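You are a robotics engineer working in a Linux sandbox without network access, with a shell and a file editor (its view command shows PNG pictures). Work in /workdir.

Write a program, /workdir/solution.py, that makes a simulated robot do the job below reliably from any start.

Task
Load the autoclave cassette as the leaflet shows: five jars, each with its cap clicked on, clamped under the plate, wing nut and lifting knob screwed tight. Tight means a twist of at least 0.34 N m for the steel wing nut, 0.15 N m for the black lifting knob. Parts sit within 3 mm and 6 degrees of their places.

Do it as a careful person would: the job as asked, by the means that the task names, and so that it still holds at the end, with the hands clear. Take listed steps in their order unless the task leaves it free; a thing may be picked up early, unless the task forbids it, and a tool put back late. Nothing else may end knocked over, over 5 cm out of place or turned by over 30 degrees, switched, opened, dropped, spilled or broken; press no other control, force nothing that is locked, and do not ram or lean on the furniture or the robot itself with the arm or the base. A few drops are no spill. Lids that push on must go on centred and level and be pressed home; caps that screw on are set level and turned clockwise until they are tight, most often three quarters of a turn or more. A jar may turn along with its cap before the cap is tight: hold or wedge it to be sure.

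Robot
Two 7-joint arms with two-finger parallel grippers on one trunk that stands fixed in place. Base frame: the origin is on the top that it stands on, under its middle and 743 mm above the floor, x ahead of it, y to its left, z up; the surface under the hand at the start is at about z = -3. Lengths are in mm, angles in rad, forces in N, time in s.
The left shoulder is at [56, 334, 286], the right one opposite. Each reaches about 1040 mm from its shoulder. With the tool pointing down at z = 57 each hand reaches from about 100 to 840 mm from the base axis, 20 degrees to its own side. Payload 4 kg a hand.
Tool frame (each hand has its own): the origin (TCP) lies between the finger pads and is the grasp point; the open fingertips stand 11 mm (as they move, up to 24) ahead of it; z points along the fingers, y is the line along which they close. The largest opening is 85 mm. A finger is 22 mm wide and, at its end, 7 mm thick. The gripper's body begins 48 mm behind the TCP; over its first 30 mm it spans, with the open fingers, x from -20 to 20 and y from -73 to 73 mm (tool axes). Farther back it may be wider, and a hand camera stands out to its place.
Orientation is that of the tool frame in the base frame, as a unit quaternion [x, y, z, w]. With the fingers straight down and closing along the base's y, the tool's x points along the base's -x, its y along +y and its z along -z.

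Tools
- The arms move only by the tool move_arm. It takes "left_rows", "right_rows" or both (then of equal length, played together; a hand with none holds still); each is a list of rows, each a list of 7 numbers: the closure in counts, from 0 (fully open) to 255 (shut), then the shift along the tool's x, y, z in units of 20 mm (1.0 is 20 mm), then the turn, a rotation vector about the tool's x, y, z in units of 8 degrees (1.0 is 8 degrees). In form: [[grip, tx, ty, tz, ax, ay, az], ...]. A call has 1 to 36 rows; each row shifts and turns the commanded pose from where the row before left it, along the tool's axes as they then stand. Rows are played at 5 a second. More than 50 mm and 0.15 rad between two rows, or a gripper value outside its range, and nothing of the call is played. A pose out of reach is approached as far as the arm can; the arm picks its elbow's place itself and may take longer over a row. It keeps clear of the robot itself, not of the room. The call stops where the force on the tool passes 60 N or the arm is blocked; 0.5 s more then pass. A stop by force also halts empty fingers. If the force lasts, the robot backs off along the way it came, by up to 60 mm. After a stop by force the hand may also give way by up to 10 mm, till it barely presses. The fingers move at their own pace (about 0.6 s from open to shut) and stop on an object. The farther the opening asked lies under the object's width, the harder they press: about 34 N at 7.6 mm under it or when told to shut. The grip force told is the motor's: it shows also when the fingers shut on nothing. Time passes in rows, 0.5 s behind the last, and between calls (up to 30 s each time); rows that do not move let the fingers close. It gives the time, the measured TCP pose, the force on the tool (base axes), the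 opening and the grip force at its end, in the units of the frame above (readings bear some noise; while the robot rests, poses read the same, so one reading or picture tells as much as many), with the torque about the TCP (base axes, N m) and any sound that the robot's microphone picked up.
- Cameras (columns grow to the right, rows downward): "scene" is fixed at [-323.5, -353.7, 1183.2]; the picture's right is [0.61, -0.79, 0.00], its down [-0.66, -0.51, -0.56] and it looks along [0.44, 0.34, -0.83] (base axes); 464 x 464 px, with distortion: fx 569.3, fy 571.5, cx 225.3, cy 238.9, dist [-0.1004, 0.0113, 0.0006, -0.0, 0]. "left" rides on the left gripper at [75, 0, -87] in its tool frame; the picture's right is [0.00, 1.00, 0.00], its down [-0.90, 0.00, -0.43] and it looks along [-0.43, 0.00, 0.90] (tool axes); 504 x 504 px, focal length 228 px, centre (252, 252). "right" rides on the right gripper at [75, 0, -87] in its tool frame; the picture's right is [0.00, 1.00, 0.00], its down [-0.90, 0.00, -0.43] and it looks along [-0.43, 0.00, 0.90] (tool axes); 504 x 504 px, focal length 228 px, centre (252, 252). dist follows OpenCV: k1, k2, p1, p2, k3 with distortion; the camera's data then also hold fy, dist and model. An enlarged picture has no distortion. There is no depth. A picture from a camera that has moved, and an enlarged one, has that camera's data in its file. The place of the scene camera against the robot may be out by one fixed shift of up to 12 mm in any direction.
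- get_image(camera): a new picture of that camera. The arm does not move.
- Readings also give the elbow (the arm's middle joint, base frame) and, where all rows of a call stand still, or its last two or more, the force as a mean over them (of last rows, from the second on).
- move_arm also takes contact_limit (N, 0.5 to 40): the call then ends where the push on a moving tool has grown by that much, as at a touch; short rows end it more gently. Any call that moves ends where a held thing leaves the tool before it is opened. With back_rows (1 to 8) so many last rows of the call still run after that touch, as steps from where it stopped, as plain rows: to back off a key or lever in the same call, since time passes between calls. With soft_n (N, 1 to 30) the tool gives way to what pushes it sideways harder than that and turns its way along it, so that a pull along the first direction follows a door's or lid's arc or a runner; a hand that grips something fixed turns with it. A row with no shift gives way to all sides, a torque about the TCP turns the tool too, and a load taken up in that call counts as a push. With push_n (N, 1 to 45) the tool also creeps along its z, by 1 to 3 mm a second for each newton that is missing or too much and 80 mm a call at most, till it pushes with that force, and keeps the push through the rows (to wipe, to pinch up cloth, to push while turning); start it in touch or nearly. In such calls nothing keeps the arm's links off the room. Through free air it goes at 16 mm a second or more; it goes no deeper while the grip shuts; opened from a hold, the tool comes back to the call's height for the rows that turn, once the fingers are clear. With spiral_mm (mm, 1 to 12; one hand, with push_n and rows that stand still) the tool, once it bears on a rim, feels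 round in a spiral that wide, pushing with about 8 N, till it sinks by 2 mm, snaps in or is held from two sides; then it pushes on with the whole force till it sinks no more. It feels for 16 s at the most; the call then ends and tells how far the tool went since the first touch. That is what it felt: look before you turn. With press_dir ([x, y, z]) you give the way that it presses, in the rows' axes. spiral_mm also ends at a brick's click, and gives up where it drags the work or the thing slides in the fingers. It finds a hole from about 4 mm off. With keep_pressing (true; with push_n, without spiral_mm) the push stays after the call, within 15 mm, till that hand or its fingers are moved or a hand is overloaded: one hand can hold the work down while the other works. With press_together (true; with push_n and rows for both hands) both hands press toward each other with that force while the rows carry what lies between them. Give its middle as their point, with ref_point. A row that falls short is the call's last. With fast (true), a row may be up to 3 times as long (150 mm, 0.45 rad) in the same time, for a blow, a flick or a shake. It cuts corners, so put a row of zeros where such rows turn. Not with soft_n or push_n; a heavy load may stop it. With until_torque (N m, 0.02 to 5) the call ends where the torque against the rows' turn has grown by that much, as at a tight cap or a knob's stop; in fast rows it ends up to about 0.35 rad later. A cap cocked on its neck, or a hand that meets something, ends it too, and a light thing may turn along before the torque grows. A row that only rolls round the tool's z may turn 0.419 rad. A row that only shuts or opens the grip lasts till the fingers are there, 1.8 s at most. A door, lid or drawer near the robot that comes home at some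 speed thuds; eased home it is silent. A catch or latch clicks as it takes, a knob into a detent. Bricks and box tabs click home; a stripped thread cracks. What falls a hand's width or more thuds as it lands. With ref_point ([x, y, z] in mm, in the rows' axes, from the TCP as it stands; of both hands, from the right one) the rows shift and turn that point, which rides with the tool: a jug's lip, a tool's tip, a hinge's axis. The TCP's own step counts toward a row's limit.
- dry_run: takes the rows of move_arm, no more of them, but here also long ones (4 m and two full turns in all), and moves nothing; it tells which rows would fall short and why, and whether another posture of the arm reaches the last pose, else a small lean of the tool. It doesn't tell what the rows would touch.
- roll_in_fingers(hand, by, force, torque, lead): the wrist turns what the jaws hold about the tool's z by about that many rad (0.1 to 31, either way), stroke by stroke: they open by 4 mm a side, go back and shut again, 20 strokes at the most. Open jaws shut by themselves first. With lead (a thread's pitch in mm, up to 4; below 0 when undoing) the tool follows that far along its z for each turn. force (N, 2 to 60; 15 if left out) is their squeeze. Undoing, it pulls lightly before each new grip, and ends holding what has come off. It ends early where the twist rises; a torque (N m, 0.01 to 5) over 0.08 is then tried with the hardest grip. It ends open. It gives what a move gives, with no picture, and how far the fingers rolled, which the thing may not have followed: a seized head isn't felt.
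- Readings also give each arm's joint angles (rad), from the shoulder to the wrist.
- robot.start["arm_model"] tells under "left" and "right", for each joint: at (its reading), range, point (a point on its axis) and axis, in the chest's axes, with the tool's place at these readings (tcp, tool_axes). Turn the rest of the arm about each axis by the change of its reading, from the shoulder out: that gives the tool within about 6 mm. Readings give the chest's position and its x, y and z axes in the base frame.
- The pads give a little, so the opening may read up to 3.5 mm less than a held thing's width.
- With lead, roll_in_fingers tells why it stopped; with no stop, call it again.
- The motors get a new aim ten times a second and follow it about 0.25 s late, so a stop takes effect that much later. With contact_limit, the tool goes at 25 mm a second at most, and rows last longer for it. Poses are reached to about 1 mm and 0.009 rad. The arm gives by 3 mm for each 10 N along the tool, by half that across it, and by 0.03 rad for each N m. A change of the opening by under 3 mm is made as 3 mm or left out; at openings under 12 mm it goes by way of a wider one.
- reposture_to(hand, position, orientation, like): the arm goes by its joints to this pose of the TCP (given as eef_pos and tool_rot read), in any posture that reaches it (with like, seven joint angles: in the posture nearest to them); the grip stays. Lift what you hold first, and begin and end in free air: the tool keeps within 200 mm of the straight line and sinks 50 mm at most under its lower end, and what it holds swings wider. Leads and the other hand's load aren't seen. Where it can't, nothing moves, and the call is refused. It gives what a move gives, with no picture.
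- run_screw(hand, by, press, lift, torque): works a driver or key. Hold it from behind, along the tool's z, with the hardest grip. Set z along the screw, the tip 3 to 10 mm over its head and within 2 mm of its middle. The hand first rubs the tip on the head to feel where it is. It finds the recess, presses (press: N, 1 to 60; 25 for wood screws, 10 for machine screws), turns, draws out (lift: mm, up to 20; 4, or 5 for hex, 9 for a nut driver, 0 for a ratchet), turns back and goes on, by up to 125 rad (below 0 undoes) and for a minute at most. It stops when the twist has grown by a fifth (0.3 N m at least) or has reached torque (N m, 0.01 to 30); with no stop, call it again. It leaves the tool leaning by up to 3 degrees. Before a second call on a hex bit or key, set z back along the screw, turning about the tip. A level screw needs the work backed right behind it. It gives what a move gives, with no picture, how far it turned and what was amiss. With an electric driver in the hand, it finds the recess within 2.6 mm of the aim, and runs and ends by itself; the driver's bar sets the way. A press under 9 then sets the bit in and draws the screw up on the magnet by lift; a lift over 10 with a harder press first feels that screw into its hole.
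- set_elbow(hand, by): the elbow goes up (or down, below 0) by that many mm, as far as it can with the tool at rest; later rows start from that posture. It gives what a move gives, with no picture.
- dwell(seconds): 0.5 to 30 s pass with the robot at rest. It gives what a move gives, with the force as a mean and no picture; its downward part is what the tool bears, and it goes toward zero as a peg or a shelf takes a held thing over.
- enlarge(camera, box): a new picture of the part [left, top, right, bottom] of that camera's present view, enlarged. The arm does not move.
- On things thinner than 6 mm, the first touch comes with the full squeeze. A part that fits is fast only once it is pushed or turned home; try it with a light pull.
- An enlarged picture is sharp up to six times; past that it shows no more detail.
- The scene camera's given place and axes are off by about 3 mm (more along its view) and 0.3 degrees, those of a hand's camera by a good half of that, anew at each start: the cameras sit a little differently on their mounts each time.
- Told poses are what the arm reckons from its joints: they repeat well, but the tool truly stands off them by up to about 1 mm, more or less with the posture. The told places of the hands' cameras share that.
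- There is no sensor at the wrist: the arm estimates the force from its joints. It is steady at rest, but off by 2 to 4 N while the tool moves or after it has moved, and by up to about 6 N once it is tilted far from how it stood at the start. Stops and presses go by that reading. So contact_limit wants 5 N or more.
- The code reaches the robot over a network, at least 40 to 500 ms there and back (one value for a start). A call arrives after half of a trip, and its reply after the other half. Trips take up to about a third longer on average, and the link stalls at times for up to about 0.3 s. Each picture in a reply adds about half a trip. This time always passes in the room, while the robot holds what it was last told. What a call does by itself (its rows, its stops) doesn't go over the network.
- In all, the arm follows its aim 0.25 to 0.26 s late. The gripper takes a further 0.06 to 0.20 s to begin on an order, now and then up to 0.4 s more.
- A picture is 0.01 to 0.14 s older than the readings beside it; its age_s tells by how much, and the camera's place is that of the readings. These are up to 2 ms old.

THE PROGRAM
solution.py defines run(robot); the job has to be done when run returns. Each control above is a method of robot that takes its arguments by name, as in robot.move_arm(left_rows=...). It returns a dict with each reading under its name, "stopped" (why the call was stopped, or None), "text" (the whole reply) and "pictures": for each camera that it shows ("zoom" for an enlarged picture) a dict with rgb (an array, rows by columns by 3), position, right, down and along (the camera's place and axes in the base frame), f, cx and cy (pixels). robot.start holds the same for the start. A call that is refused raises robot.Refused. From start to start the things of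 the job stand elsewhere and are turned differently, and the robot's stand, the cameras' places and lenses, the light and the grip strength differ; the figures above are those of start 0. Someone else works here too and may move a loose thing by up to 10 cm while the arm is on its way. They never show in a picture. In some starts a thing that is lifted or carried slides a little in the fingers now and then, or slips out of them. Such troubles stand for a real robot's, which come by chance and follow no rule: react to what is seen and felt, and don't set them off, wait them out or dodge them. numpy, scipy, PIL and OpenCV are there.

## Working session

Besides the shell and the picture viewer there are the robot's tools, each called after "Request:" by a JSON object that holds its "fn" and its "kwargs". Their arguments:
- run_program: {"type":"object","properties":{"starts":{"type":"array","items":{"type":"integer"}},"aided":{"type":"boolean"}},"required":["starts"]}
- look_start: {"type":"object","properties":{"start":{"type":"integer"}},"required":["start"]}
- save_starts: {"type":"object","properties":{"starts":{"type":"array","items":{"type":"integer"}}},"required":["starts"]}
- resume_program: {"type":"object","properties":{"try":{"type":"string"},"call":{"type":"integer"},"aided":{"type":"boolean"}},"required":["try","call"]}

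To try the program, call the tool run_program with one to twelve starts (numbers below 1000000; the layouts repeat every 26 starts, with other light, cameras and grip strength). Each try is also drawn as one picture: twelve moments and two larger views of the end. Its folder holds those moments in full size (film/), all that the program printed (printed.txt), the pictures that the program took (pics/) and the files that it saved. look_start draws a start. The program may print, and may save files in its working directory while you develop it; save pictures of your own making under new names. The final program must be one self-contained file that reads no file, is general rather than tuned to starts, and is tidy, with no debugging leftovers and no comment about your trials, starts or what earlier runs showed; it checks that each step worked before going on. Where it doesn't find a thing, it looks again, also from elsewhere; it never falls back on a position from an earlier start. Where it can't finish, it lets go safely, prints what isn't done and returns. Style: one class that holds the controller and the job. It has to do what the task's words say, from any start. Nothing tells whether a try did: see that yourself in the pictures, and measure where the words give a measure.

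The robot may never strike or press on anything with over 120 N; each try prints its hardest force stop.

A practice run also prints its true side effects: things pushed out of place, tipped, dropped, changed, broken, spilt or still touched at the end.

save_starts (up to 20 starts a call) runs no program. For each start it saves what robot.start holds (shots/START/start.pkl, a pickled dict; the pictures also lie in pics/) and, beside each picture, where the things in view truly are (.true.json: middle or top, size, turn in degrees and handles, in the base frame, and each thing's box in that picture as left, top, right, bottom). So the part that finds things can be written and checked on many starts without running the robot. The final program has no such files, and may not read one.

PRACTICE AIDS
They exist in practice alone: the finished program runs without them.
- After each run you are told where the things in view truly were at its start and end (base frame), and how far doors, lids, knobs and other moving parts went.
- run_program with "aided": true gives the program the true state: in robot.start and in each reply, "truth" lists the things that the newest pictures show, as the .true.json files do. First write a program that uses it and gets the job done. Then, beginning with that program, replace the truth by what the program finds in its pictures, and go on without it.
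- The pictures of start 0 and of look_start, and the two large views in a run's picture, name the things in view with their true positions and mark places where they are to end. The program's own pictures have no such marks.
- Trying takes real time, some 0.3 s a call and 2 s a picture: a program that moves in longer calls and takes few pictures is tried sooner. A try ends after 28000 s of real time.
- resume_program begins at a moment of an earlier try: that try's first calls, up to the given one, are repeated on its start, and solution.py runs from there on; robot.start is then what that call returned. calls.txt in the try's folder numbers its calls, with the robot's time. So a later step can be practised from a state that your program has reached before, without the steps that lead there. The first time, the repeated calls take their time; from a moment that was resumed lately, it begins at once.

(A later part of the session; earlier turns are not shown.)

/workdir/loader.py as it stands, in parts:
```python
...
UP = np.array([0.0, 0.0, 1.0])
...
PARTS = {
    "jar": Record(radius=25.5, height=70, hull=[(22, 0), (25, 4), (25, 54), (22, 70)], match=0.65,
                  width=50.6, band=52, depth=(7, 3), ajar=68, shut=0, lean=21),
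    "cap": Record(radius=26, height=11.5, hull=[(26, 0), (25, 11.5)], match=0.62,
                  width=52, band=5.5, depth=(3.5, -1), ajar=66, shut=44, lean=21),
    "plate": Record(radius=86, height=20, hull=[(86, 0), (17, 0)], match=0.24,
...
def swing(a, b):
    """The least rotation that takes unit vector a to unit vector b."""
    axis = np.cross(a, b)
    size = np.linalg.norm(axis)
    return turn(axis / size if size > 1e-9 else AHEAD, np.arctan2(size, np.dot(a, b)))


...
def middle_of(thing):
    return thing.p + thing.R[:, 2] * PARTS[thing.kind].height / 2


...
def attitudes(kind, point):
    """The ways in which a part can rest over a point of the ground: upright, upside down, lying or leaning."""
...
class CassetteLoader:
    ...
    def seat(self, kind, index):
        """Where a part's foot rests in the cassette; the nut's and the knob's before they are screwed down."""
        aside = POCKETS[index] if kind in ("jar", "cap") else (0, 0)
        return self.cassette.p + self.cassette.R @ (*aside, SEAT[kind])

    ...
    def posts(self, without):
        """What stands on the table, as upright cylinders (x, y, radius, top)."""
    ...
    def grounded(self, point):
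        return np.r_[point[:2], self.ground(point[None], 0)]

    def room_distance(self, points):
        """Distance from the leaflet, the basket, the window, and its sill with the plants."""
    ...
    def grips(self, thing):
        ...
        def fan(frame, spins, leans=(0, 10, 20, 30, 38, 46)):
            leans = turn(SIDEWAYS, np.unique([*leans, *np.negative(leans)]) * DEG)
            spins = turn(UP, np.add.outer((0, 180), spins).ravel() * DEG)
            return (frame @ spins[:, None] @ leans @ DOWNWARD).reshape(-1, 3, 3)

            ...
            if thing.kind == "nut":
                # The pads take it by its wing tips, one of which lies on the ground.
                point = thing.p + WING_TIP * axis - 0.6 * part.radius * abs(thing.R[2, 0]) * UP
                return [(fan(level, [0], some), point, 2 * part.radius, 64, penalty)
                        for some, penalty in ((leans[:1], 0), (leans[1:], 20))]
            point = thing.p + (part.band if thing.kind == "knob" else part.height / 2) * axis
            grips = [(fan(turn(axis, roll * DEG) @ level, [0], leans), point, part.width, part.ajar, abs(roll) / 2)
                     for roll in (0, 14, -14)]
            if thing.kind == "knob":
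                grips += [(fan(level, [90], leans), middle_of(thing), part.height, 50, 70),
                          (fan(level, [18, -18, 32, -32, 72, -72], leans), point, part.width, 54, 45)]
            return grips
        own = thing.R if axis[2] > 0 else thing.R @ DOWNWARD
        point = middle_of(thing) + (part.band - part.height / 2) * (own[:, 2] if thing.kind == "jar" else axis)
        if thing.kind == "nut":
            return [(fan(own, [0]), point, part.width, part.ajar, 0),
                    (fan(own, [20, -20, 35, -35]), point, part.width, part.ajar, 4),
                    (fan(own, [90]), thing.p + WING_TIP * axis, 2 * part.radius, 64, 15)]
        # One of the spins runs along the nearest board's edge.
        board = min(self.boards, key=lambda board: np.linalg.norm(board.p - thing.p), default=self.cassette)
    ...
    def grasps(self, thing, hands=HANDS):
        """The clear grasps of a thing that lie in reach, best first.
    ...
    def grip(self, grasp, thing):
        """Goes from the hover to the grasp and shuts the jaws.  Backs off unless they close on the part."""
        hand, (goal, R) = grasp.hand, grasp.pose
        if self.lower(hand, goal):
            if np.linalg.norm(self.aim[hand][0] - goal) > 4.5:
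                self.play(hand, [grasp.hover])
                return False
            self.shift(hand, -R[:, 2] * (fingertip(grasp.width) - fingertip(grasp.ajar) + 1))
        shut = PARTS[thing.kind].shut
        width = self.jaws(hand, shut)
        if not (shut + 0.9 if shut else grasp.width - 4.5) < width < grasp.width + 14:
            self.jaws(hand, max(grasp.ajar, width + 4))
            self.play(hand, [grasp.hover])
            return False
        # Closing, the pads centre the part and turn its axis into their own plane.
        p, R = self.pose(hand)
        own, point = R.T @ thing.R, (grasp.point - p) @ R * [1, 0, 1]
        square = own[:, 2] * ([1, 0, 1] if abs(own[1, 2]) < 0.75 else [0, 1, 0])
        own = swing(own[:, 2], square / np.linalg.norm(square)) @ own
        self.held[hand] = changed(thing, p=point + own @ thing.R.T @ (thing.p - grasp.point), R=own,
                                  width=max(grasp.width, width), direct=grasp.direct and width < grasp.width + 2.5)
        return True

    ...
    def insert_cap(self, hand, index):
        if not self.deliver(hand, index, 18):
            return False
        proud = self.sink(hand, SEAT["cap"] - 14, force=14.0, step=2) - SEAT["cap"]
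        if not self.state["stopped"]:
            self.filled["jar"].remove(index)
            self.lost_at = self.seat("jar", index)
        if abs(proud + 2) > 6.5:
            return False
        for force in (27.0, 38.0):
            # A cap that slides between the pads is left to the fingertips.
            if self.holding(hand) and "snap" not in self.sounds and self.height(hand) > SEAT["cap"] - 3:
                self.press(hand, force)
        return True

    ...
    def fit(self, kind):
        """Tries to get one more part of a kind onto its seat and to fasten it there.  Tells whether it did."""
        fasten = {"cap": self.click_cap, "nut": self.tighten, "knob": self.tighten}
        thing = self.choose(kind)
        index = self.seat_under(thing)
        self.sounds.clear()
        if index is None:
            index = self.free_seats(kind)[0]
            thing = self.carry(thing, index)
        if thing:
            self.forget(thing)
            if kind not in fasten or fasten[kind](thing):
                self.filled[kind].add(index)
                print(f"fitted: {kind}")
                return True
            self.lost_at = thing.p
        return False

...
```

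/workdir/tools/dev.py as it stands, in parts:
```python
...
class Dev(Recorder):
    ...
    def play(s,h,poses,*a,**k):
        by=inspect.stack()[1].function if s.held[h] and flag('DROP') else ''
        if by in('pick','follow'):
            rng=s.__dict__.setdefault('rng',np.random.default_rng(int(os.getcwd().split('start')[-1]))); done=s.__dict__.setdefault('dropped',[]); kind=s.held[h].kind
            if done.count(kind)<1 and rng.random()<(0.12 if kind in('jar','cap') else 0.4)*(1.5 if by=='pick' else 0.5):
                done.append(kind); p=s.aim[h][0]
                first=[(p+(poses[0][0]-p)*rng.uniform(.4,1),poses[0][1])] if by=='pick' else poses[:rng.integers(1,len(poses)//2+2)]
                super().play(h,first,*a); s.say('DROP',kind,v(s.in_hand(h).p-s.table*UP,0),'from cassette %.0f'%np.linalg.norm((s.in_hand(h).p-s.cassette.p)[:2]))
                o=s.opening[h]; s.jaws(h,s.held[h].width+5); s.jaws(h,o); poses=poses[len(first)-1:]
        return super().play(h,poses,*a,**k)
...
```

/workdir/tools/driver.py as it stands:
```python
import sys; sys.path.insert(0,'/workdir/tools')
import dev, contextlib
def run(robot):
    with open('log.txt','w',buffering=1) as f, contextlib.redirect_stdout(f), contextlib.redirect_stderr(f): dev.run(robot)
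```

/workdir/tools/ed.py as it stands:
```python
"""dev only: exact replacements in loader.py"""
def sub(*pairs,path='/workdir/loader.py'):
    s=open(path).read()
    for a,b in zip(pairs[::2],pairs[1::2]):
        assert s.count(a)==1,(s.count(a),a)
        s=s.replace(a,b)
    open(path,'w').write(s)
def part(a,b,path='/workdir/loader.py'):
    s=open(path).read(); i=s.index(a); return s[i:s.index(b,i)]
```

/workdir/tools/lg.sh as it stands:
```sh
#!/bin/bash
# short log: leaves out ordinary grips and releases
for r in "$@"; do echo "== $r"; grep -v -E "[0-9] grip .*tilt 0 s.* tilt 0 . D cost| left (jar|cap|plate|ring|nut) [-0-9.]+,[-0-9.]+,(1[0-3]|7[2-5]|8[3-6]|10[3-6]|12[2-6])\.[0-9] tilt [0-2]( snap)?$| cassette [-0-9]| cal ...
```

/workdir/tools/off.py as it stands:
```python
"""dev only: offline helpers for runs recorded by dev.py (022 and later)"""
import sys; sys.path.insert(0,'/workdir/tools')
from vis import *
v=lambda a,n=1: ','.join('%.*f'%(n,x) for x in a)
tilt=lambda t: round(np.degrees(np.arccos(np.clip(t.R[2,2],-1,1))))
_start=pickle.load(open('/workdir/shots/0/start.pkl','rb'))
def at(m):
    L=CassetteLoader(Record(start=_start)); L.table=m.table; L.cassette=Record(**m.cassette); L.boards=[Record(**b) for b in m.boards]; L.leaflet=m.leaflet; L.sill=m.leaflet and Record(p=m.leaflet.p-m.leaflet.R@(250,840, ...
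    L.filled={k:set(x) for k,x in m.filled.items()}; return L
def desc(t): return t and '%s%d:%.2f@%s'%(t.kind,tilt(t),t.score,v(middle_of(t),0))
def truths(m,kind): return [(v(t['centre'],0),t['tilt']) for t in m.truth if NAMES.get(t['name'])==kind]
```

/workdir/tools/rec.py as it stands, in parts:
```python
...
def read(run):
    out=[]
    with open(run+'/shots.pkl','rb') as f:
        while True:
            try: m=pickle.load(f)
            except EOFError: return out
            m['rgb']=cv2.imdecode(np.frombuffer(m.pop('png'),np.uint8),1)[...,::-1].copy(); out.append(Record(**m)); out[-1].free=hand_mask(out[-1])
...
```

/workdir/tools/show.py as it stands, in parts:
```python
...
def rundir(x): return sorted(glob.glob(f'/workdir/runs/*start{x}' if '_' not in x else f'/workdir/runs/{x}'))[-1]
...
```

Request:
{"fn": "run_program", "kwargs": {"starts": [322,323,324,325,326,327,328,329,330,337]}}

```text
start 322: the program ran to its end; ended at 712 s after 361 calls; force stops 0; side effects: none; picture: runs/038_start322/film.png
truly, at the start (base frame, mm): steel cassette base middle [331.0, 5.0, 63.0], turned -91.0 degrees; squash paste jar middle [370.0, 463.0, 27.0], turned 166.0 degrees; squash paste jar middle [500.0, -46.0, 27.0], turned -162.0 degrees; squash paste jar middle [508.0, 251.0, 29.0], turned -13.0 degrees; squash paste jar middle [363.0, 322.0, 35.0], turned 42.0 degrees; squash paste jar middle [476.0, 85.0, 27.0], turned -7.0 degrees; clamping plate middle [369.0, -338.0, 10.0], turned 87.0 degrees; red buffer ring middle [211.0, -267.0, 6.0], turned 1.0 degrees; gold press-on cap middle [391.0, 233.0, 5.0], turned 91.0 degrees; gold press-on cap middle [211.0, 449.0, -3.0], turned -131.0 degrees; gold press-on cap middle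 [454.0, 423.0, -3.0], turned -18.0 degrees; gold press-on cap middle [94.0, 172.0, -3.0], turned -165.0 degrees; gold press-on cap middle [273.0, 354.0, 5.0], turned -3.0 degrees; steel wing nut middle [89.0, -121.0, 2.0], turned -45.0 degrees; black lifting knob middle [130.0, -211.0, 6.0], turned -80.0 degrees; cassette leaflet middle [626.0, 296.0, 124.0], turned -91.0 degrees
truly, at the end (base frame, mm): steel cassette base middle [331.0, 5.0, 63.0], turned -91.0 degrees; squash paste jar middle [314.0, 63.0, 39.0], turned 141.0 degrees; squash paste jar middle [381.0, 39.0, 39.0], turned 145.0 degrees; squash paste jar middle [312.0, -51.0, 39.0], turned 46.0 degrees; squash paste jar middle [272.0, 7.0, 39.0], turned 67.0 degrees; squash paste jar middle [380.0, -30.0, 39.0], turned -45.0 degrees; clamping plate middle [369.0, -338.0, 10.0], turned 87.0 degrees; red buffer ring middle [211.0, -267.0, 6.0], turned 1.0 degrees; gold press-on cap middle [391.0, 233.0, 5.0], turned 91.0 degrees; gold press-on cap middle [211.0, 449.0, -3.0], turned -131.0 degrees; gold press-on cap middle [454.0, 423.0, -3.0], turned -18.0 degrees; gold press-on cap middle [380.0, -30.0, 71.0], turned 146.0 degrees; gold press-on cap middle [273.0, 354.0, 5.0], turned -3.0 degrees; steel wing nut middle [89.0, -121.0, 2.0], turned -45.0 degrees; black lifting knob middle [130.0, -211.0, 6.0], turned -80.0 degrees; red geranium middle [553.0, -604.0, 249.0], turned 89.0 degrees
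truly, parts that move: radio volume knob turns from 0 (shut) to 270 (open) degrees: 0 at the start, 0 to 0 on the way, 0 at the end
fitted: jar
fitted: jar
fitted: jar
fitted: jar
fitted: jar
fitted: cap
stopped: the jar could not be fitted; not fitted: 1 x jar, 4 x cap, 1 x plate, 1 x ring, 1 x nut, 1 x knob

start 323: the program ran to its end; ended at 1168 s after 776 calls; force stops 0; side effects: none; picture: runs/038_start323/film.png
truly, at the start (base frame, mm): steel cassette base middle [383.0, -16.0, 62.0], turned -86.0 degrees; squash paste jar middle [290.0, 251.0, 34.0], turned 123.0 degrees; squash paste jar middle [586.0, -13.0, 26.0], turned 175.0 degrees; squash paste jar middle [253.0, 420.0, 26.0], turned -90.0 degrees; squash paste jar middle [430.0, 149.0, 34.0], turned 75.0 degrees; squash paste jar middle [207.0, 227.0, 34.0], turned 33.0 degrees; clamping plate middle [421.0, -361.0, 9.0], turned 95.0 degrees; red buffer ring middle [291.0, -378.0, 5.0], turned -57.0 degrees; gold press-on cap middle [336.0, 160.0, 5.0], turned 68.0 degrees; gold press-on cap middle [220.0, 24.0, -3.0], turned 169.0 degrees; gold press-on cap middle [169.0, 375.0, 1.0], turned -134.0 degrees; gold press-on cap middle [96.0, 8.0, -3.0], turned 59.0 degrees; gold press-on cap middle [243.0, -63.0, -3.0], turned -12.0 degrees; steel wing nut middle [248.0, -283.0, 10.0], turned 123.0 degrees; black lifting knob middle [339.0, -216.0, 13.0], turned -90.0 degrees; cassette parts board middle [383.0, -270.0, -5.0], turned -86.0 degrees
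truly, at the end (base frame, mm): steel cassette base middle [384.0, -16.0, 62.0], turned -87.0 degrees; squash paste jar middle [324.0, -18.0, 38.0], turned 133.0 degrees; squash paste jar middle [368.0, -74.0, 38.0], turned 148.0 degrees; squash paste jar middle [435.0, -47.0, 38.0], turned 35.0 degrees; clamping plate middle [385.0, -15.0, 86.0], turned 152.0 degrees; red buffer ring middle [384.0, -16.0, 102.0], turned -5.0 degrees; gold press-on cap middle [324.0, -18.0, 71.0], turned -109.0 degrees; gold press-on cap middle [368.0, -74.0, 71.0], turned 9.0 degrees; steel wing nut middle [384.0, -16.0, 119.0], turned 171.0 degrees; black lifting knob middle [384.0, -16.0, 143.0], turned 57.0 degrees; pink balsam middle [483.0, -610.0, 227.0], turned 95.0 degrees; red geranium middle [648.0, -593.0, 249.0], turned 95.0 degrees
truly, parts that move: radio volume knob turns from 0 (shut) to 270 (open) degrees: 0 at the start, 0 to 0 on the way, 0 at the end
fitted: jar
fitted: jar
fitted: jar
fitted: jar
fitted: jar
fitted: cap
fitted: cap
fitted: cap
fitted: cap
fitted: cap
fitted: plate
fitted: ring
the nut is tight: 0.91 N m after 6.22 turns
fitted: nut
the knob is tight: 0.69 N m after 4.87 turns
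fitted: knob
the cassette is loaded

start 324: the program ran to its end; ended at 1012 s after 804 calls; force stops 0; side effects: none; picture: runs/038_start324/film.png
truly, at the start (base frame, mm): steel cassette base middle [359.0, 136.0, 68.0], turned -91.0 degrees; squash paste jar middle [440.0, 355.0, 40.0], turned 155.0 degrees; squash paste jar middle [406.0, 573.0, 32.0], turned -50.0 degrees; squash paste jar middle [204.0, 575.0, 32.0], turned -83.0 degrees; squash paste jar middle [381.0, 462.0, 40.0], turned -144.0 degrees; squash paste jar middle [363.0, 312.0, 40.0], turned 99.0 degrees; clamping plate middle [422.0, -276.0, 15.0], turned 81.0 degrees; red buffer ring middle [157.0, -50.0, 3.0], turned 119.0 degrees; gold press-on cap middle [518.0, 84.0, 3.0], turned 95.0 degrees; gold press-on cap middle [213.0, 377.0, 11.0], turned -58.0 degrees; gold press-on cap middle [165.0, 467.0, 8.0], turned 132.0 degrees; gold press-on cap middle [175.0, 275.0, 8.0], turned 1.0 degrees; gold press-on cap middle [305.0, 420.0, 11.0], turned 100.0 degrees; steel wing nut middle [189.0, 5.0, 8.0], turned 20.0 degrees; black lifting knob middle [144.0, -235.0, 11.0], turned 49.0 degrees; cassette leaflet middle [603.0, 430.0, 130.0], turned -84.0 degrees
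truly, at the end (base frame, mm): steel cassette base middle [360.0, 137.0, 68.0], turned -92.0 degrees; squash paste jar middle [411.0, 170.0, 44.0], turned 59.0 degrees; squash paste jar middle [408.0, 100.0, 44.0], turned -158.0 degrees; squash paste jar middle [340.0, 81.0, 44.0], turned 59.0 degrees; squash paste jar middle [345.0, 195.0, 44.0], turned -172.0 degrees; squash paste jar middle [301.0, 140.0, 44.0], turned 147.0 degrees; clamping plate middle [361.0, 138.0, 93.0], turned 159.0 degrees; red buffer ring middle [361.0, 138.0, 108.0], turned 160.0 degrees; gold press-on cap middle [408.0, 100.0, 77.0], turned 117.0 degrees; gold press-on cap middle [340.0, 81.0, 77.0], turned 8.0 degrees; gold press-on cap middle [345.0, 195.0, 77.0], turned 30.0 degrees; steel wing nut middle [360.0, 137.0, 125.0], turned 171.0 degrees; black lifting knob middle [360.0, 137.0, 149.0], turned 122.0 degrees; pink balsam middle [471.0, -485.0, 233.0], turned 95.0 degrees; red geranium middle [636.0, -467.0, 255.0], turned 95.0 degrees; radio middle [222.0, -524.0, 243.0], turned -175.0 degrees
truly, parts that move: radio tuning knob turns from 0 (shut) to 270 (open) degrees: 0 at the start, 0 to 0 on the way, 0 at the end
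fitted: jar
fitted: jar
fitted: jar
fitted: jar
fitted: jar
fitted: cap
fitted: cap
fitted: cap
fitted: cap
fitted: cap
fitted: plate
fitted: ring
the nut is tight: 0.73 N m after 6.27 turns
fitted: nut
the knob is tight: 0.62 N m after 4.86 turns
fitted: knob
the cassette is loaded

start 325: the program ran to its end; ended at 1267 s after 782 calls; force stops 0; side effects: none; picture: runs/038_start325/film.png
truly, at the start (base frame, mm): steel cassette base middle [363.0, 8.0, 65.0], turned -73.0 degrees; squash paste jar middle [287.0, 432.0, 33.0], turned 144.0 degrees; squash paste jar middle [481.0, 328.0, 33.0], turned 174.0 degrees; squash paste jar middle [419.0, 226.0, 37.0], turned -78.0 degrees; squash paste jar middle [180.0, 456.0, 29.0], turned 73.0 degrees; squash paste jar middle [120.0, -12.0, 29.0], turned -34.0 degrees; clamping plate middle [465.0, -219.0, 12.0], turned -78.0 degrees; red buffer ring middle [219.0, -364.0, 0.0], turned 97.0 degrees; gold press-on cap middle [564.0, 61.0, 0.0], turned -138.0 degrees; gold press-on cap middle [238.0, 156.0, 8.0], turned -158.0 degrees; gold press-on cap middle [164.0, 338.0, 8.0], turned -176.0 degrees; gold press-on cap middle [271.0, 292.0, 8.0], turned -154.0 degrees; gold press-on cap middle [351.0, 175.0, 8.0], turned 114.0 degrees; steel wing nut middle [463.0, -337.0, 12.0], turned 16.0 degrees; black lifting knob middle [174.0, -163.0, 8.0], turned -19.0 degrees; cassette leaflet middle [586.0, 380.0, 126.0], turned -78.0 degrees
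truly, at the end (base frame, mm): steel cassette base middle [363.0, 8.0, 65.0], turned -72.0 degrees; squash paste jar middle [399.0, 56.0, 41.0], turned 21.0 degrees; squash paste jar middle [363.0, -52.0, 41.0], turned -143.0 degrees; squash paste jar middle [421.0, -12.0, 41.0], turned -113.0 degrees; squash paste jar middle [307.0, -10.0, 41.0], turned -119.0 degrees; squash paste jar middle [329.0, 56.0, 41.0], turned 96.0 degrees; clamping plate middle [363.0, 7.0, 89.0], turned -39.0 degrees; red buffer ring middle [362.0, 8.0, 105.0], turned 115.0 degrees; gold press-on cap middle [329.0, 56.0, 73.0], turned 137.0 degrees; steel wing nut middle [363.0, 8.0, 122.0], turned 80.0 degrees; black lifting knob middle [363.0, 8.0, 146.0], turned -118.0 degrees; pink balsam middle [559.0, -547.0, 230.0], turned 102.0 degrees; red geranium middle [721.0, -508.0, 251.0], turned 102.0 degrees; radio middle [317.0, -619.0, 240.0], turned -168.0 degrees; kitchen window handle middle [210.0, -658.0, 540.0], turned to 0.0 degrees (shut 0.0, open 90.0)
truly, parts that move: radio volume knob turns from 0 (shut) to 270 (open) degrees: 0 at the start, 0 to 0 on the way, 0 at the end; kitchen window handle turns from 0 (shut) to 90 (open) degrees: 0 at the start, 0 to 0 on the way, 0 at the end
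fitted: jar
fitted: jar
fitted: jar
fitted: jar
fitted: jar
fitted: cap
fitted: cap
fitted: cap
fitted: cap
fitted: cap
fitted: plate
fitted: ring
the nut is tight: 0.65 N m after 6.23 turns
fitted: nut
the knob is tight: 0.55 N m after 4.88 turns
fitted: knob
the cassette is loaded

start 326: the program ran to its end; ended at 338 s after 325 calls; force stops 0; side effects: none; picture: runs/038_start326/film.png
truly, at the start (base frame, mm): steel cassette base middle [401.0, -30.0, 65.0], turned -77.0 degrees; squash paste jar middle [376.0, 427.0, 29.0], turned -170.0 degrees; squash paste jar middle [388.0, 249.0, 37.0], turned 11.0 degrees; squash paste jar middle [570.0, 28.0, 29.0], turned 121.0 degrees; squash paste jar middle [455.0, 355.0, 37.0], turned 32.0 degrees; squash paste jar middle [193.0, 262.0, 37.0], turned 150.0 degrees; clamping plate middle [478.0, -221.0, 12.0], turned 7.0 degrees; red buffer ring middle [253.0, -159.0, 0.0], turned 137.0 degrees; gold press-on cap middle [172.0, -63.0, -1.0], turned 137.0 degrees; gold press-on cap middle [215.0, 63.0, 4.0], turned -160.0 degrees; gold press-on cap middle [275.0, 421.0, -1.0], turned -14.0 degrees; gold press-on cap middle [191.0, 177.0, 6.0], turned 31.0 degrees; gold press-on cap middle [459.0, 167.0, 7.0], turned -53.0 degrees; steel wing nut middle [431.0, -414.0, 12.0], turned -19.0 degrees; black lifting knob middle [411.0, -355.0, 16.0], turned 84.0 degrees; cassette leaflet middle [614.0, 310.0, 126.0], turned -79.0 degrees
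truly, at the end (base frame, mm): steel cassette base middle [401.0, -30.0, 65.0], turned -77.0 degrees; squash paste jar middle [343.0, -43.0, 41.0], turned -154.0 degrees; squash paste jar middle [371.0, 21.0, 41.0], turned 46.0 degrees; squash paste jar middle [441.0, 14.0, 41.0], turned 98.0 degrees; squash paste jar middle [457.0, -55.0, 41.0], turned -43.0 degrees; squash paste jar middle [107.0, 263.0, 19.0], turned 109.0 degrees; clamping plate middle [478.0, -221.0, 12.0], turned 7.0 degrees; red buffer ring middle [253.0, -159.0, 0.0], turned 137.0 degrees; gold press-on cap middle [172.0, -63.0, -1.0], turned 137.0 degrees; gold press-on cap middle [215.0, 63.0, 4.0], turned -160.0 degrees; gold press-on cap middle [275.0, 421.0, -1.0], turned -14.0 degrees; gold press-on cap middle [191.0, 177.0, 6.0], turned 31.0 degrees; gold press-on cap middle [459.0, 167.0, 7.0], turned -53.0 degrees; steel wing nut middle [431.0, -414.0, 12.0], turned -19.0 degrees; black lifting knob middle [411.0, -355.0, 16.0], turned 84.0 degrees; pink balsam middle [569.0, -620.0, 230.0], turned 101.0 degrees
truly, parts that move: radio tuning knob turns from 0 (shut) to 270 (open) degrees: 0 at the start, 0 to 0 on the way, 0 at the end
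fitted: jar
fitted: jar
fitted: jar
fitted: jar
the jar has slipped out of the fingers
stopped: the jar could not be fitted; not fitted: 1 x jar, 5 x cap, 1 x plate, 1 x ring, 1 x nut, 1 x knob

start 327: the program ran to its end; ended at 1503 s after 978 calls; force stops 0; side effects: none; picture: runs/038_start327/film.png
truly, at the start (base frame, mm): steel cassette base middle [367.0, -53.0, 64.0], turned -79.0 degrees; squash paste jar middle [411.0, 314.0, 36.0], turned -79.0 degrees; squash paste jar middle [368.0, 211.0, 36.0], turned 91.0 degrees; squash paste jar middle [546.0, -38.0, 28.0], turned -27.0 degrees; squash paste jar middle [236.0, 74.0, 36.0], turned -16.0 degrees; squash paste jar middle [377.0, 412.0, 28.0], turned 50.0 degrees; clamping plate middle [462.0, -293.0, 11.0], turned -77.0 degrees; red buffer ring middle [182.0, -182.0, -1.0], turned 67.0 degrees; gold press-on cap middle [311.0, 103.0, 6.0], turned -174.0 degrees; gold press-on cap middle [172.0, 213.0, 4.0], turned 151.0 degrees; gold press-on cap middle [203.0, 323.0, 4.0], turned -102.0 degrees; gold press-on cap middle [141.0, 23.0, -2.0], turned -86.0 degrees; gold press-on cap middle [459.0, 155.0, 6.0], turned 35.0 degrees; steel wing nut middle [198.0, -253.0, 3.0], turned 42.0 degrees; black lifting knob middle [368.0, -425.0, 15.0], turned 77.0 degrees; cassette parts board middle [413.0, -304.0, -3.0], turned -77.0 degrees
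truly, at the end (base frame, mm): steel cassette base middle [369.0, -51.0, 64.0], turned -81.0 degrees; squash paste jar middle [412.0, -8.0, 40.0], turned -163.0 degrees; squash paste jar middle [342.0, 3.0, 39.0], turned 112.0 degrees; squash paste jar middle [422.0, -77.0, 39.0], turned -56.0 degrees; squash paste jar middle [360.0, -109.0, 40.0], turned -19.0 degrees; squash paste jar middle [310.0, -60.0, 39.0], turned -108.0 degrees; clamping plate middle [369.0, -50.0, 88.0], turned -53.0 degrees; red buffer ring middle [369.0, -50.0, 104.0], turned 89.0 degrees; gold press-on cap middle [342.0, 3.0, 72.0], turned 130.0 degrees; gold press-on cap middle [310.0, -60.0, 72.0], turned -107.0 degrees; steel wing nut middle [369.0, -51.0, 120.0], turned -21.0 degrees; black lifting knob middle [369.0, -51.0, 145.0], turned -152.0 degrees; pink balsam middle [549.0, -635.0, 229.0], turned 101.0 degrees
truly, parts that move: radio tuning knob turns from 0 (shut) to 270 (open) degrees: 0 at the start, 0 to 0 on the way, 0 at the end; radio volume knob turns from 0 (shut) to 270 (open) degrees: 0 at the start, 0 to 0 on the way, 0 at the end
fitted: jar
fitted: jar
fitted: jar
fitted: jar
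fitted: jar
fitted: cap
fitted: cap
fitted: cap
fitted: cap
fitted: cap
fitted: plate
fitted: ring
the nut is tight: 0.69 N m after 6.23 turns
fitted: nut
the knob has slipped out of the fingers
the knob is tight: 0.96 N m after 4.89 turns
fitted: knob
the cassette is loaded

start 328: the program ran to its end; ended at 1045 s after 863 calls; force stops 0; side effects: none; picture: runs/038_start328/film.png
truly, at the start (base frame, mm): steel cassette base middle [364.0, -36.0, 69.0], turned -89.0 degrees; squash paste jar middle [420.0, 322.0, 41.0], turned -179.0 degrees; squash paste jar middle [316.0, 116.0, 41.0], turned 83.0 degrees; squash paste jar middle [394.0, 119.0, 41.0], turned -154.0 degrees; squash paste jar middle [528.0, -48.0, 33.0], turned 105.0 degrees; squash paste jar middle [230.0, 203.0, 41.0], turned -156.0 degrees; clamping plate middle [419.0, -278.0, 16.0], turned -91.0 degrees; gold press-on cap middle [495.0, 318.0, 12.0], turned 178.0 degrees; gold press-on cap middle [388.0, 411.0, 4.0], turned 47.0 degrees; gold press-on cap middle [257.0, 328.0, 12.0], turned -73.0 degrees; gold press-on cap middle [162.0, -12.0, 4.0], turned -88.0 degrees; steel wing nut middle [149.0, -395.0, 8.0], turned 106.0 degrees; black lifting knob middle [265.0, -173.0, 20.0], turned -74.0 degrees; cassette parts board middle [369.0, -277.0, 2.0], turned -91.0 degrees; yellow t-shirt middle [654.0, -391.0, 34.0], its own corners (two of the hem, then the upper outer ends) [[575.0, -397.0, 3.0], [647.0, -387.0, 3.0], [706.0, -488.0, 3.0], [598.0, -315.0, 3.0]], the middle of its top edge [739.0, -412.0, 7.0], 20% lying open; small washing basket middle [652.0, -400.0, 40.0], turned -89.0 degrees
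truly, at the end (base frame, mm): steel cassette base middle [365.0, -36.0, 69.0], turned -89.0 degrees; squash paste jar middle [306.0, -37.0, 45.0], turned -156.0 degrees; squash paste jar middle [348.0, -95.0, 45.0], turned 25.0 degrees; squash paste jar middle [414.0, 0.0, 45.0], turned -125.0 degrees; squash paste jar middle [346.0, 20.0, 45.0], turned 64.0 degrees; squash paste jar middle [414.0, -71.0, 45.0], turned 92.0 degrees; clamping plate middle [366.0, -37.0, 93.0], turned -90.0 degrees; red buffer ring middle [365.0, -36.0, 109.0], turned -78.0 degrees; gold press-on cap middle [414.0, 0.0, 77.0], turned -70.0 degrees; gold press-on cap middle [306.0, -37.0, 77.0], turned -154.0 degrees; gold press-on cap middle [346.0, 20.0, 77.0], turned -40.0 degrees; steel wing nut middle [365.0, -36.0, 126.0], turned 144.0 degrees; black lifting knob middle [365.0, -36.0, 150.0], turned -134.0 degrees; pink balsam middle [448.0, -640.0, 234.0], turned 91.0 degrees
truly, parts that move: radio volume knob turns from 0 (shut) to 270 (open) degrees: 0 at the start, 0 to 0 on the way, 0 at the end; radio tuning knob turns from 0 (shut) to 270 (open) degrees: 0 at the start, 0 to 0 on the way, 0 at the end
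fitted: jar
fitted: jar
fitted: jar
fitted: jar
fitted: jar
fitted: cap
fitted: cap
fitted: cap
fitted: cap
fitted: cap
fitted: plate
fitted: ring
the nut is tight: 0.56 N m after 6.29 turns
fitted: nut
the knob is tight: 1.18 N m after 4.87 turns
fitted: knob
the cassette is loaded

start 329: the program ran to its end; ended at 1089 s after 805 calls; force stops 0; side effects: none; picture: runs/038_start329/film.png
truly, at the start (base frame, mm): steel cassette base middle [336.0, 83.0, 64.0], turned -103.0 degrees; squash paste jar middle [475.0, 378.0, 36.0], turned 5.0 degrees; squash paste jar middle [205.0, 310.0, 28.0], turned -117.0 degrees; squash paste jar middle [511.0, 518.0, 28.0], turned 116.0 degrees; squash paste jar middle [409.0, 527.0, 28.0], turned 28.0 degrees; clamping plate middle [334.0, -252.0, 11.0], turned 154.0 degrees; red buffer ring middle [141.0, 0.0, -1.0], turned 46.0 degrees; gold press-on cap middle [390.0, 245.0, 5.0], turned 92.0 degrees; gold press-on cap middle [159.0, 221.0, -1.0], turned -32.0 degrees; gold press-on cap middle [300.0, 521.0, 4.0], turned 160.0 degrees; gold press-on cap middle [272.0, 384.0, 7.0], turned -95.0 degrees; gold press-on cap middle [125.0, 129.0, -1.0], turned -7.0 degrees; steel wing nut middle [202.0, -97.0, 11.0], turned 88.0 degrees; black lifting knob middle [63.0, -206.0, 7.0], turned 66.0 degrees; cassette parts board middle [306.0, -173.0, -3.0], turned -98.0 degrees; paste jar board middle [386.0, 375.0, -3.0], turned -95.0 degrees
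truly, at the end (base frame, mm): steel cassette base middle [336.0, 83.0, 64.0], turned -104.0 degrees; squash paste jar middle [305.0, 32.0, 40.0], turned -104.0 degrees; squash paste jar middle [392.0, 106.0, 40.0], turned 78.0 degrees; squash paste jar middle [278.0, 98.0, 40.0], turned 30.0 degrees; squash paste jar middle [376.0, 37.0, 40.0], turned 86.0 degrees; clamping plate middle [337.0, 83.0, 88.0], turned 180.0 degrees; red buffer ring middle [337.0, 83.0, 104.0], turned 82.0 degrees; gold press-on cap middle [305.0, 32.0, 72.0], turned 23.0 degrees; gold press-on cap middle [376.0, 37.0, 72.0], turned -153.0 degrees; steel wing nut middle [336.0, 83.0, 121.0], turned 164.0 degrees; black lifting knob middle [336.0, 83.0, 145.0], turned 98.0 degrees; red geranium middle [493.0, -541.0, 250.0], turned 82.0 degrees; pink balsam middle [328.0, -521.0, 229.0], turned 82.0 degrees
truly, parts that move: radio volume knob turns from 0 (shut) to 270 (open) degrees: 0 at the start, 0 to 0 on the way, 0 at the end
fitted: jar
fitted: jar
fitted: jar
fitted: jar
fitted: jar
fitted: cap
fitted: cap
fitted: cap
fitted: cap
fitted: cap
fitted: plate
fitted: ring
the nut is tight: 0.64 N m after 6.25 turns
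fitted: nut
the knob is tight: 0.72 N m after 4.87 turns
fitted: knob
the cassette is loaded

start 330: the program ran to its end; ended at 1376 s after 889 calls; force stops 0; side effects: none; picture: runs/038_start330/film.png
truly, at the start (base frame, mm): steel cassette base middle [337.0, -26.0, 69.0], turned -113.0 degrees; squash paste jar middle [494.0, 376.0, 33.0], turned -15.0 degrees; squash paste jar middle [464.0, 125.0, 41.0], turned 7.0 degrees; squash paste jar middle [552.0, -82.0, 33.0], turned 38.0 degrees; squash paste jar middle [395.0, 259.0, 41.0], turned 64.0 degrees; squash paste jar middle [298.0, 427.0, 33.0], turned -86.0 degrees; clamping plate middle [342.0, -304.0, 16.0], turned -99.0 degrees; red buffer ring middle [176.0, -106.0, 4.0], turned 0.0 degrees; gold press-on cap middle [364.0, 143.0, 11.0], turned -99.0 degrees; gold press-on cap middle [174.0, 50.0, 3.0], turned 83.0 degrees; gold press-on cap middle [273.0, 324.0, 11.0], turned -4.0 degrees; gold press-on cap middle [288.0, 161.0, 11.0], turned 166.0 degrees; gold press-on cap middle [127.0, 146.0, 3.0], turned 168.0 degrees; steel wing nut middle [178.0, -313.0, 16.0], turned 10.0 degrees; black lifting knob middle [249.0, -414.0, 19.0], turned 41.0 degrees; cassette leaflet middle [658.0, 207.0, 130.0], turned -95.0 degrees
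truly, at the end (base frame, mm): steel cassette base middle [337.0, -26.0, 69.0], turned -113.0 degrees; squash paste jar middle [397.0, -13.0, 45.0], turned -46.0 degrees; squash paste jar middle [283.0, -1.0, 45.0], turned 76.0 degrees; squash paste jar middle [298.0, -71.0, 45.0], turned -68.0 degrees; squash paste jar middle [369.0, -77.0, 45.0], turned -139.0 degrees; clamping plate middle [338.0, -26.0, 93.0], turned -84.0 degrees; red buffer ring middle [338.0, -25.0, 109.0], turned 23.0 degrees; gold press-on cap middle [298.0, -71.0, 77.0], turned -8.0 degrees; gold press-on cap middle [283.0, -1.0, 77.0], turned 111.0 degrees; steel wing nut middle [337.0, -26.0, 125.0], turned -32.0 degrees; black lifting knob middle [337.0, -26.0, 150.0], turned 92.0 degrees
fitted: jar
fitted: jar
fitted: jar
fitted: jar
fitted: jar
fitted: cap
fitted: cap
fitted: cap
fitted: cap
fitted: cap
fitted: plate
fitted: ring
the nut is tight: 0.63 N m after 6.26 turns
fitted: nut
the knob is tight: 1.09 N m after 4.87 turns
fitted: knob
the cassette is loaded

start 337: the program ran to its end; ended at 1138 s after 788 calls; force stops 0; side effects: none; picture: runs/038_start337/film.png
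truly, at the start (base frame, mm): steel cassette base middle [276.0, -26.0, 64.0], turned -84.0 degrees; squash paste jar middle [409.0, 347.0, 36.0], turned 7.0 degrees; squash paste jar middle [386.0, 225.0, 36.0], turned 170.0 degrees; squash paste jar middle [479.0, -34.0, 28.0], turned -12.0 degrees; squash paste jar middle [273.0, 263.0, 36.0], turned -179.0 degrees; squash paste jar middle [65.0, 169.0, 28.0], turned 114.0 degrees; clamping plate middle [362.0, -353.0, 11.0], turned 96.0 degrees; red buffer ring middle [307.0, -173.0, 4.0], turned 18.0 degrees; gold press-on cap middle [306.0, 144.0, 6.0], turned -90.0 degrees; gold press-on cap middle [210.0, 429.0, -2.0], turned 82.0 degrees; gold press-on cap middle [323.0, 425.0, -2.0], turned 46.0 degrees; gold press-on cap middle [184.0, 283.0, 6.0], turned 149.0 degrees; steel wing nut middle [91.0, -149.0, 3.0], turned -19.0 degrees; black lifting knob middle [76.0, -409.0, 7.0], turned 163.0 degrees; cassette leaflet middle [588.0, 259.0, 125.0], turned -88.0 degrees; paste jar board middle [300.0, 229.0, -3.0], turned -90.0 degrees
truly, at the end (base frame, mm): steel cassette base middle [276.0, -26.0, 64.0], turned -84.0 degrees; squash paste jar middle [320.0, 16.0, 40.0], turned -101.0 degrees; squash paste jar middle [328.0, -56.0, 39.0], turned -48.0 degrees; squash paste jar middle [215.0, -32.0, 39.0], turned 142.0 degrees; squash paste jar middle [264.0, -84.0, 40.0], turned 132.0 degrees; clamping plate middle [276.0, -25.0, 88.0], turned 138.0 degrees; red buffer ring middle [276.0, -26.0, 104.0], turned 31.0 degrees; gold press-on cap middle [328.0, -56.0, 72.0], turned -90.0 degrees; gold press-on cap middle [264.0, -83.0, 72.0], turned 45.0 degrees; gold press-on cap middle [215.0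, -32.0, 72.0], turned -77.0 degrees; steel wing nut middle [276.0, -26.0, 120.0], turned -18.0 degrees; black lifting knob middle [276.0, -26.0, 145.0], turned -150.0 degrees; red geranium middle [543.0, -636.0, 250.0], turned 90.0 degrees
truly, parts that move: microwave timer dial turns from 0 (shut) to 300 (open) degrees: 0 at the start, 0 to 0 on the way, 0 at the end; radio volume knob turns from 0 (shut) to 270 (open) degrees: 0 at the start, 0 to 0 on the way, 0 at the end; radio tuning knob turns from 0 (shut) to 270 (open) degrees: 0 at the start, 0 to 0 on the way, 0 at the end
fitted: jar
fitted: jar
fitted: jar
fitted: jar
fitted: jar
fitted: cap
fitted: cap
fitted: cap
fitted: cap
fitted: cap
fitted: plate
fitted: ring
the nut is tight: 0.76 N m after 6.21 turns
fitted: nut
the knob is tight: 0.48 N m after 4.86 turns
fitted: knob
the cassette is loaded
```

```bash
cd /workdir; ls runs/038_start322/pics | grep png | tr '\n' ' ' | sed 's/.png//g; s/_zoom/z/g; s/_right/R/g; s/_left/L/g' | cut -c 250-; echo; awk '{printf "%s:%s:%s ", $1, $2, substr($4,1,1)}' runs/038_start322/calls.txt | tr ' ' '\n' | grep -E ":(e|g)$" | cat -n | sed -n '56,85p' | awk '{printf "%s=%s ",$1,$2}'; echo; ls runs/038_start326/pics | grep png | tail -70 | head -12 | tr '\n' ' '; cat tools/montage.py
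```

```text
 184L 185z 189z 200z 201z 209L 210z 213z 224z 225z 239R 240z 243z 254z 255z 270R 271z 274R 275z 279R 280z 283R 284z 287R 288z 292R 293z 296R 297z 300R 301z 305R 306z 309R 310z 313R 314z 318R 319z 322R 323z 326R 327z 331R 332z 335R 336z 339R 340z 343R 344z 348R 349z 352R 353z 357R 358z 361R 362z 365R 366z 369R 370z 374R 375z 378R 379z 382R 383z 386R 387z 391R 392z 395R 396z 399R 400z 403R 404z 

56=192:315.1:e 57=204:341.3:g 58=205:341.9:e 59=208:344.9:e 60=218:361.1:e 61=219:361.9:e 62=233:392.7:g 63=234:393.3:e 64=237:396.2:g 65=238:396.8:e 66=241:411.0:g 67=242:411.6:e 68=245:414.5:g 69=246:415.1:e 70=249:428.9:g 71=250:429.4:e 72=253:432.6:g 73=254:433.2:e 74=257:446.4:g 75=258:447.1:e 76=261:450.0:g 77=262:450.6:e 78=265:466.9:g 79=266:467.5:e 80=269:470.5:g 81=270:471.1:e 82=273:486.6:g 83=274:487.2:e 84=277:490.2:g 85=278:490.8:e 
172_zoom.png 173_zoom.png 181_left.png 182_zoom.png 185_zoom.png 199_zoom.png 200_zoom.png 213_right.png 214_zoom.png 218_zoom.png 234_left.png 235_zoom.png import sys,cv2,numpy as np
def montage(files,out,cols=3,size=None,labels=None):
    ims=[cv2.imread(f) if isinstance(f,str) else f for f in files]
    if size is None: size=max(max(i.shape[:2]) for i in ims)
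    t=[]
    for k,i in enumerate(ims):
        s=size/max(i.shape[:2]); i=cv2.resize(i,None,fx=s,fy=s,interpolation=cv2.INTER_AREA if s<1 else cv2.INTER_CUBIC)
        c=np.zeros((size,size,3),np.uint8); c[:i.shape[0],:i.shape[1]]=i[:size,:size]
        lab=labels[k] if labels else (files[k][-28:] if isinstance(files[k],str) else str(k))
        cv2.putText(c,lab,(3,14),0,0.45,(0,0,0),3);cv2.putText(c,lab,(3,14),0,0.45,(0,255,255),1)
        t.append(c)
    while len(t)%cols: t.append(np.zeros_like(t[0]))
    cv2.imwrite(out,np.vstack([np.hstack(t[i:i+cols]) for i in range(0,len(t),cols)]))
if __name__=='__main__':
    montage(sys.argv[4:],sys.argv[1],int(sys.argv[2]),int(sys.argv[3]) or None)
```

```bash
cd /workdir && A=runs/038_start322/pics; B=runs/038_start326/pics; ls $B | grep png | tail -58 | head -14 | tr '\n' ' '; sed -n '206,233p' runs/038_start322/calls.txt | awk '{printf "%s:%s:%s ",$1,$2,substr($4,1,3)}'; sed -n '190,215p' runs/038_start326/calls.txt | awk '{printf "%s:%s:%s ",$1,$2,substr($4,1,3)}';  python tools/montage.py out/m1.png 3 330 $A/243_zoom.png $A/254_zoom.png $A/255_zoom.png $A/271_zoom.png $B/234_left.png $(ls $B/*left.png | tail -1)
```

```text
238_left.png 239_zoom.png 242_left.png 243_zoom.png 247_left.png 248_zoom.png 251_left.png 252_zoom.png 255_left.png 256_zoom.png 259_left.png 260_zoom.png 263_left.png 264_zoom.png 206:342.8:dry 207:344.5:mov 208:344.9:enl 209:345.9:dry 210:347.4:mov 211:351.5:mov 212:352.8:mov 213:353.9:mov 214:355.6:mov 215:357.5:mov 216:357.9:dry 217:360.7:mov 218:361.1:enl 219:361.9:enl 220:365.0:mov 221:369.3:mov 222:371.0:mov 223:373.0:mov 224:373.4:dry 225:376.5:mov 226:381.4:mov 227:383.9:mov 228:386.1:mov 229:387.1:mov 230:389.4:mov 231:389.9:dry 232:392.2:mov 233:392.7:get 190:238.3:dry 191:239.4:mov 192:243.6:mov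 193:245.3:mov 194:246.0:mov 195:247.4:mov 196:248.6:mov 197:249.3:mov 198:250.7:mov 199:250.8:dry 200:253.2:mov 201:255.2:mov 202:255.3:dry 203:258.8:mov 204:258.9:get 205:259.0:enl 206:259.1:dry 207:261.0:mov 208:261.1:get 209:261.2:enl 210:262.2:dry 211:263.5:mov 212:263.6:get 213:263.7:enl 214:263.8:dry 215:265.7:mov 
```

View /workdir/out/m1.png

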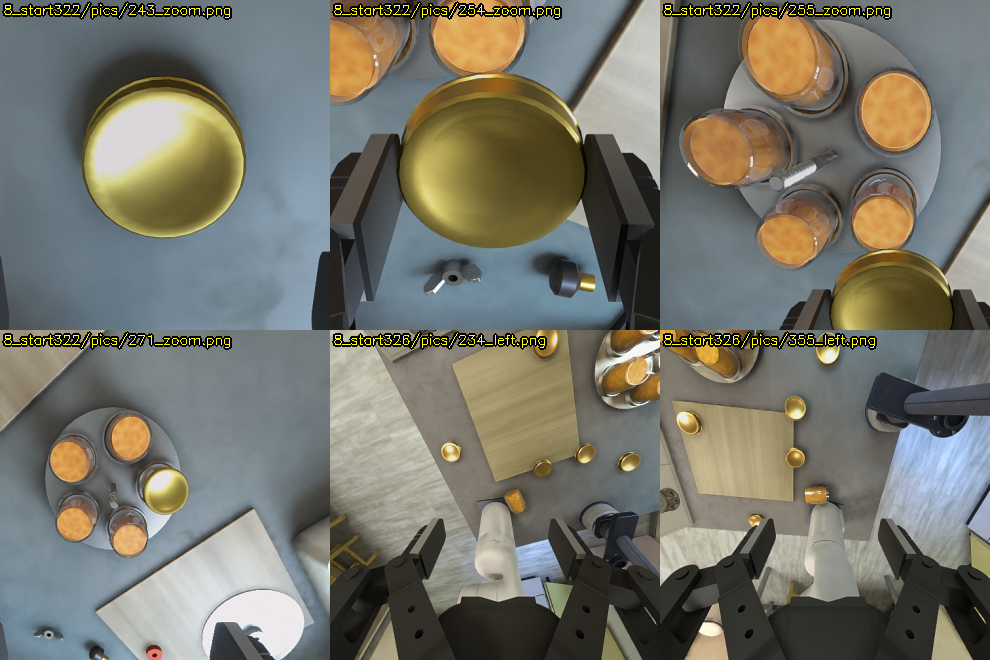

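```bash
cd /workdir && python - <<'E'
import sys; sys.path.insert(0,'tools')
from ed import *
sub('''        if not self.state["stopped"]:
            self.filled["jar"].remove(index)
            self.lost_at = self.seat("jar", index)
        if abs(proud + 2) > 6.5:
            return False
''','''        if proud < -12 and self.state[hand + "_wrist_force"][2] < 5:
            print("there is no jar under the cap")
            self.filled["jar"].remove(index)
            self.lost_at = self.seat("jar", index)
            return False
        if proud > 4.5:
            return False
''',
'''            if thing.kind == "knob":
                grips += [(fan(level, [90], leans), middle_of(thing), part.height, 50, 70),
                          (fan(level, [18, -18, 32, -32, 72, -72], leans), point, part.width, 54, 45)]
''','''            # Where there is no room beside it, it is taken by its ends and moved to a better place.
            grips += [(fan(swing(level[:, 0], axis) @ level, [90], leans), middle_of(thing), part.height,
                       part.height + 14, 70)]
            if thing.kind == "knob":
                grips += [(fan(level, [18, -18, 32, -32, 72, -72], leans), point, part.width, 54, 45)]
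''',
'''        shut = PARTS[thing.kind].shut
''','''        shut = PARTS[thing.kind].shut * (grasp.width > PARTS[thing.kind].shut)
''',
'''                print(f"fitted: {kind}")
''','')
E
cat > tools/t_cover.py <<'E'
import sys; sys.path.insert(0,'/workdir/tools')
from off import *
S=read(rundir(sys.argv[1])); L=at([m for m in S if m.leaflet][0]); kind=sys.argv[2]; tl=int(sys.argv[3])
L.filled['jar']={0,1,2,3}; L.filled['cap']=set()
print(kind,tl,v(L.cassette.p,0))
for x in range(640,-21,-55):
    row=''
    for y in range(640,-561,-40):
        p=L.grounded(np.array([x,y,0.])); A=[a for a in attitudes(kind,p) if tilt(a)==tl][:8:2]; P=L.posts(None); r=min(PARTS[kind].radius,26)
        if (np.linalg.norm(P[:,:2]-p[:2],axis=1)-P[:,2]).min()<r or L.room_distance(p[None]+10*UP)[0]<r: row+=' '; continue
        n=sum(not L.grasps(a) for a in A); row+='.' if n==0 else '#' if n==len(A) else str(n)
    print('%4d'%x,row,flush=True)
E
(python tools/t_cover.py 031_start66 jar 90 > /tmp/c1.txt & python tools/t_cover.py 031_start66 cap 0 > /tmp/c2.txt; python tools/t_cover.py 031_start66 nut 90 > /tmp/c3.txt; wait); paste /tmp/c1.txt /tmp/c2.txt /tmp/c3.txt
```

```text
jar 90 401,-31,-7	cap 0 401,-31,-7	nut 90 401,-31,-7
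 640 ..             .....           	 640 ..             .....           	 640 .2             2....           
 585 ..2            ......      ####	 585 ...            .....#      ####	 585 .1#            2....#      ####
 530 ..1           ...............12	 530 ...           .................	 530 ..2           3.111.12111212.33
 475 ...    ........     ..........2	 475 ...    ..#...#.     ...........	 475 ..1    #3#...32     #......2.13
 420 ..............      ...........	 420 ..............      ...........	 420 ..............      3......3.12
 365 ..............      ...........	 365 ..............      .......#...	 365 .......3......      1......#.12
 310 ...............    ............	 310 ...............    ............	 310 .......3......3    2.......3222
 255 ...............................	 255 ..............#................	 255 .......1......3......132....112
 200 ...............................	 200 ........#......................	 200 .......1#....#1...........1.112
 145 ...............................	 145 ...............................	 145 .......122..............1222222
  90 .......   ......2......   31..1	  90 .......   .............   .....	  90 ......2   .....212.....   #321#
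  35 ......1   .....   .....   #1...	  35 .......   .....   .....   .....	  35 .....13   ....3   3...1   #3213
 -20 .......2......     ......2..1.2	 -20 ..............     ............	 -20 ....122#21....     ....12#3322#
```

```bash
cd /workdir && cp loader.py /tmp/loader_v10.py; cp tools/driver.py solution.py; echo "87 88 89 90 91 92" > DROP; sed -i "s/if done.count(kind)<1 and rng.random()<(0.12 if kind in('jar','cap') else 0.4)\*(1.5 if by=='pick' else 0.5)/if done.count(kind)<1+(kind in('jar','cap')) and rng.random()<(0.25 if kind in('jar','cap') else 0.4)*(0.5 if by=='pick' else 1.0)/; s/rng.integers(1,len(poses)\/\/2+2)/rng.integers(1,len(poses)+1)/; s/'from cassette %.0f'/'off %.0f'/" tools/dev.py; cat > tools/sl.sh <<'E'
#!/bin/bash
# very short logs: sl.sh BATCH start...
b=$1; shift
for s in "$@"; do W=150 N=${N:-70} /workdir/tools/lg.sh ${b}_start$s | grep -v -E " chart .*missing \[\]$| steady .* True|left knob|grip knob|is loaded|^end|NO PICK|PRESS 45.*snap|left cap .*,[67][0-9]\.[0-9]T[0-2]|   seat .* -?[01]\.[0-9],-?[01]\.[0-9],|  held .*moved -?[0-2]\.[0-9],-?[0-2]\.[0-9],-?[0-9]\.[0-9] [0-4]deg|grip cap .* D cost|has slipped" | sed -E 's/^t[0-9]+ //; s/ err [-0-9.,]+T/ ~T/; s/ [knpr][0-9]*:[0-9.]+//g; s/ c1?[0-9]:1\.[0-9]+//g; s/missing \[\]//; s/(turns [0-9.]+) sd .* ([0-9]+:[-0-9.]+ [0-9]+:[-0-9.]+)/\1 \2/; s/held [-0-9.,]+ /held /; s/\.[0-9]([,T])/\1/g' | tr '\n' '|' | sed -E 's/ +/ /g'; echo; done
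E
chmod +x tools/sl.sh
```

```text
(no output)
```

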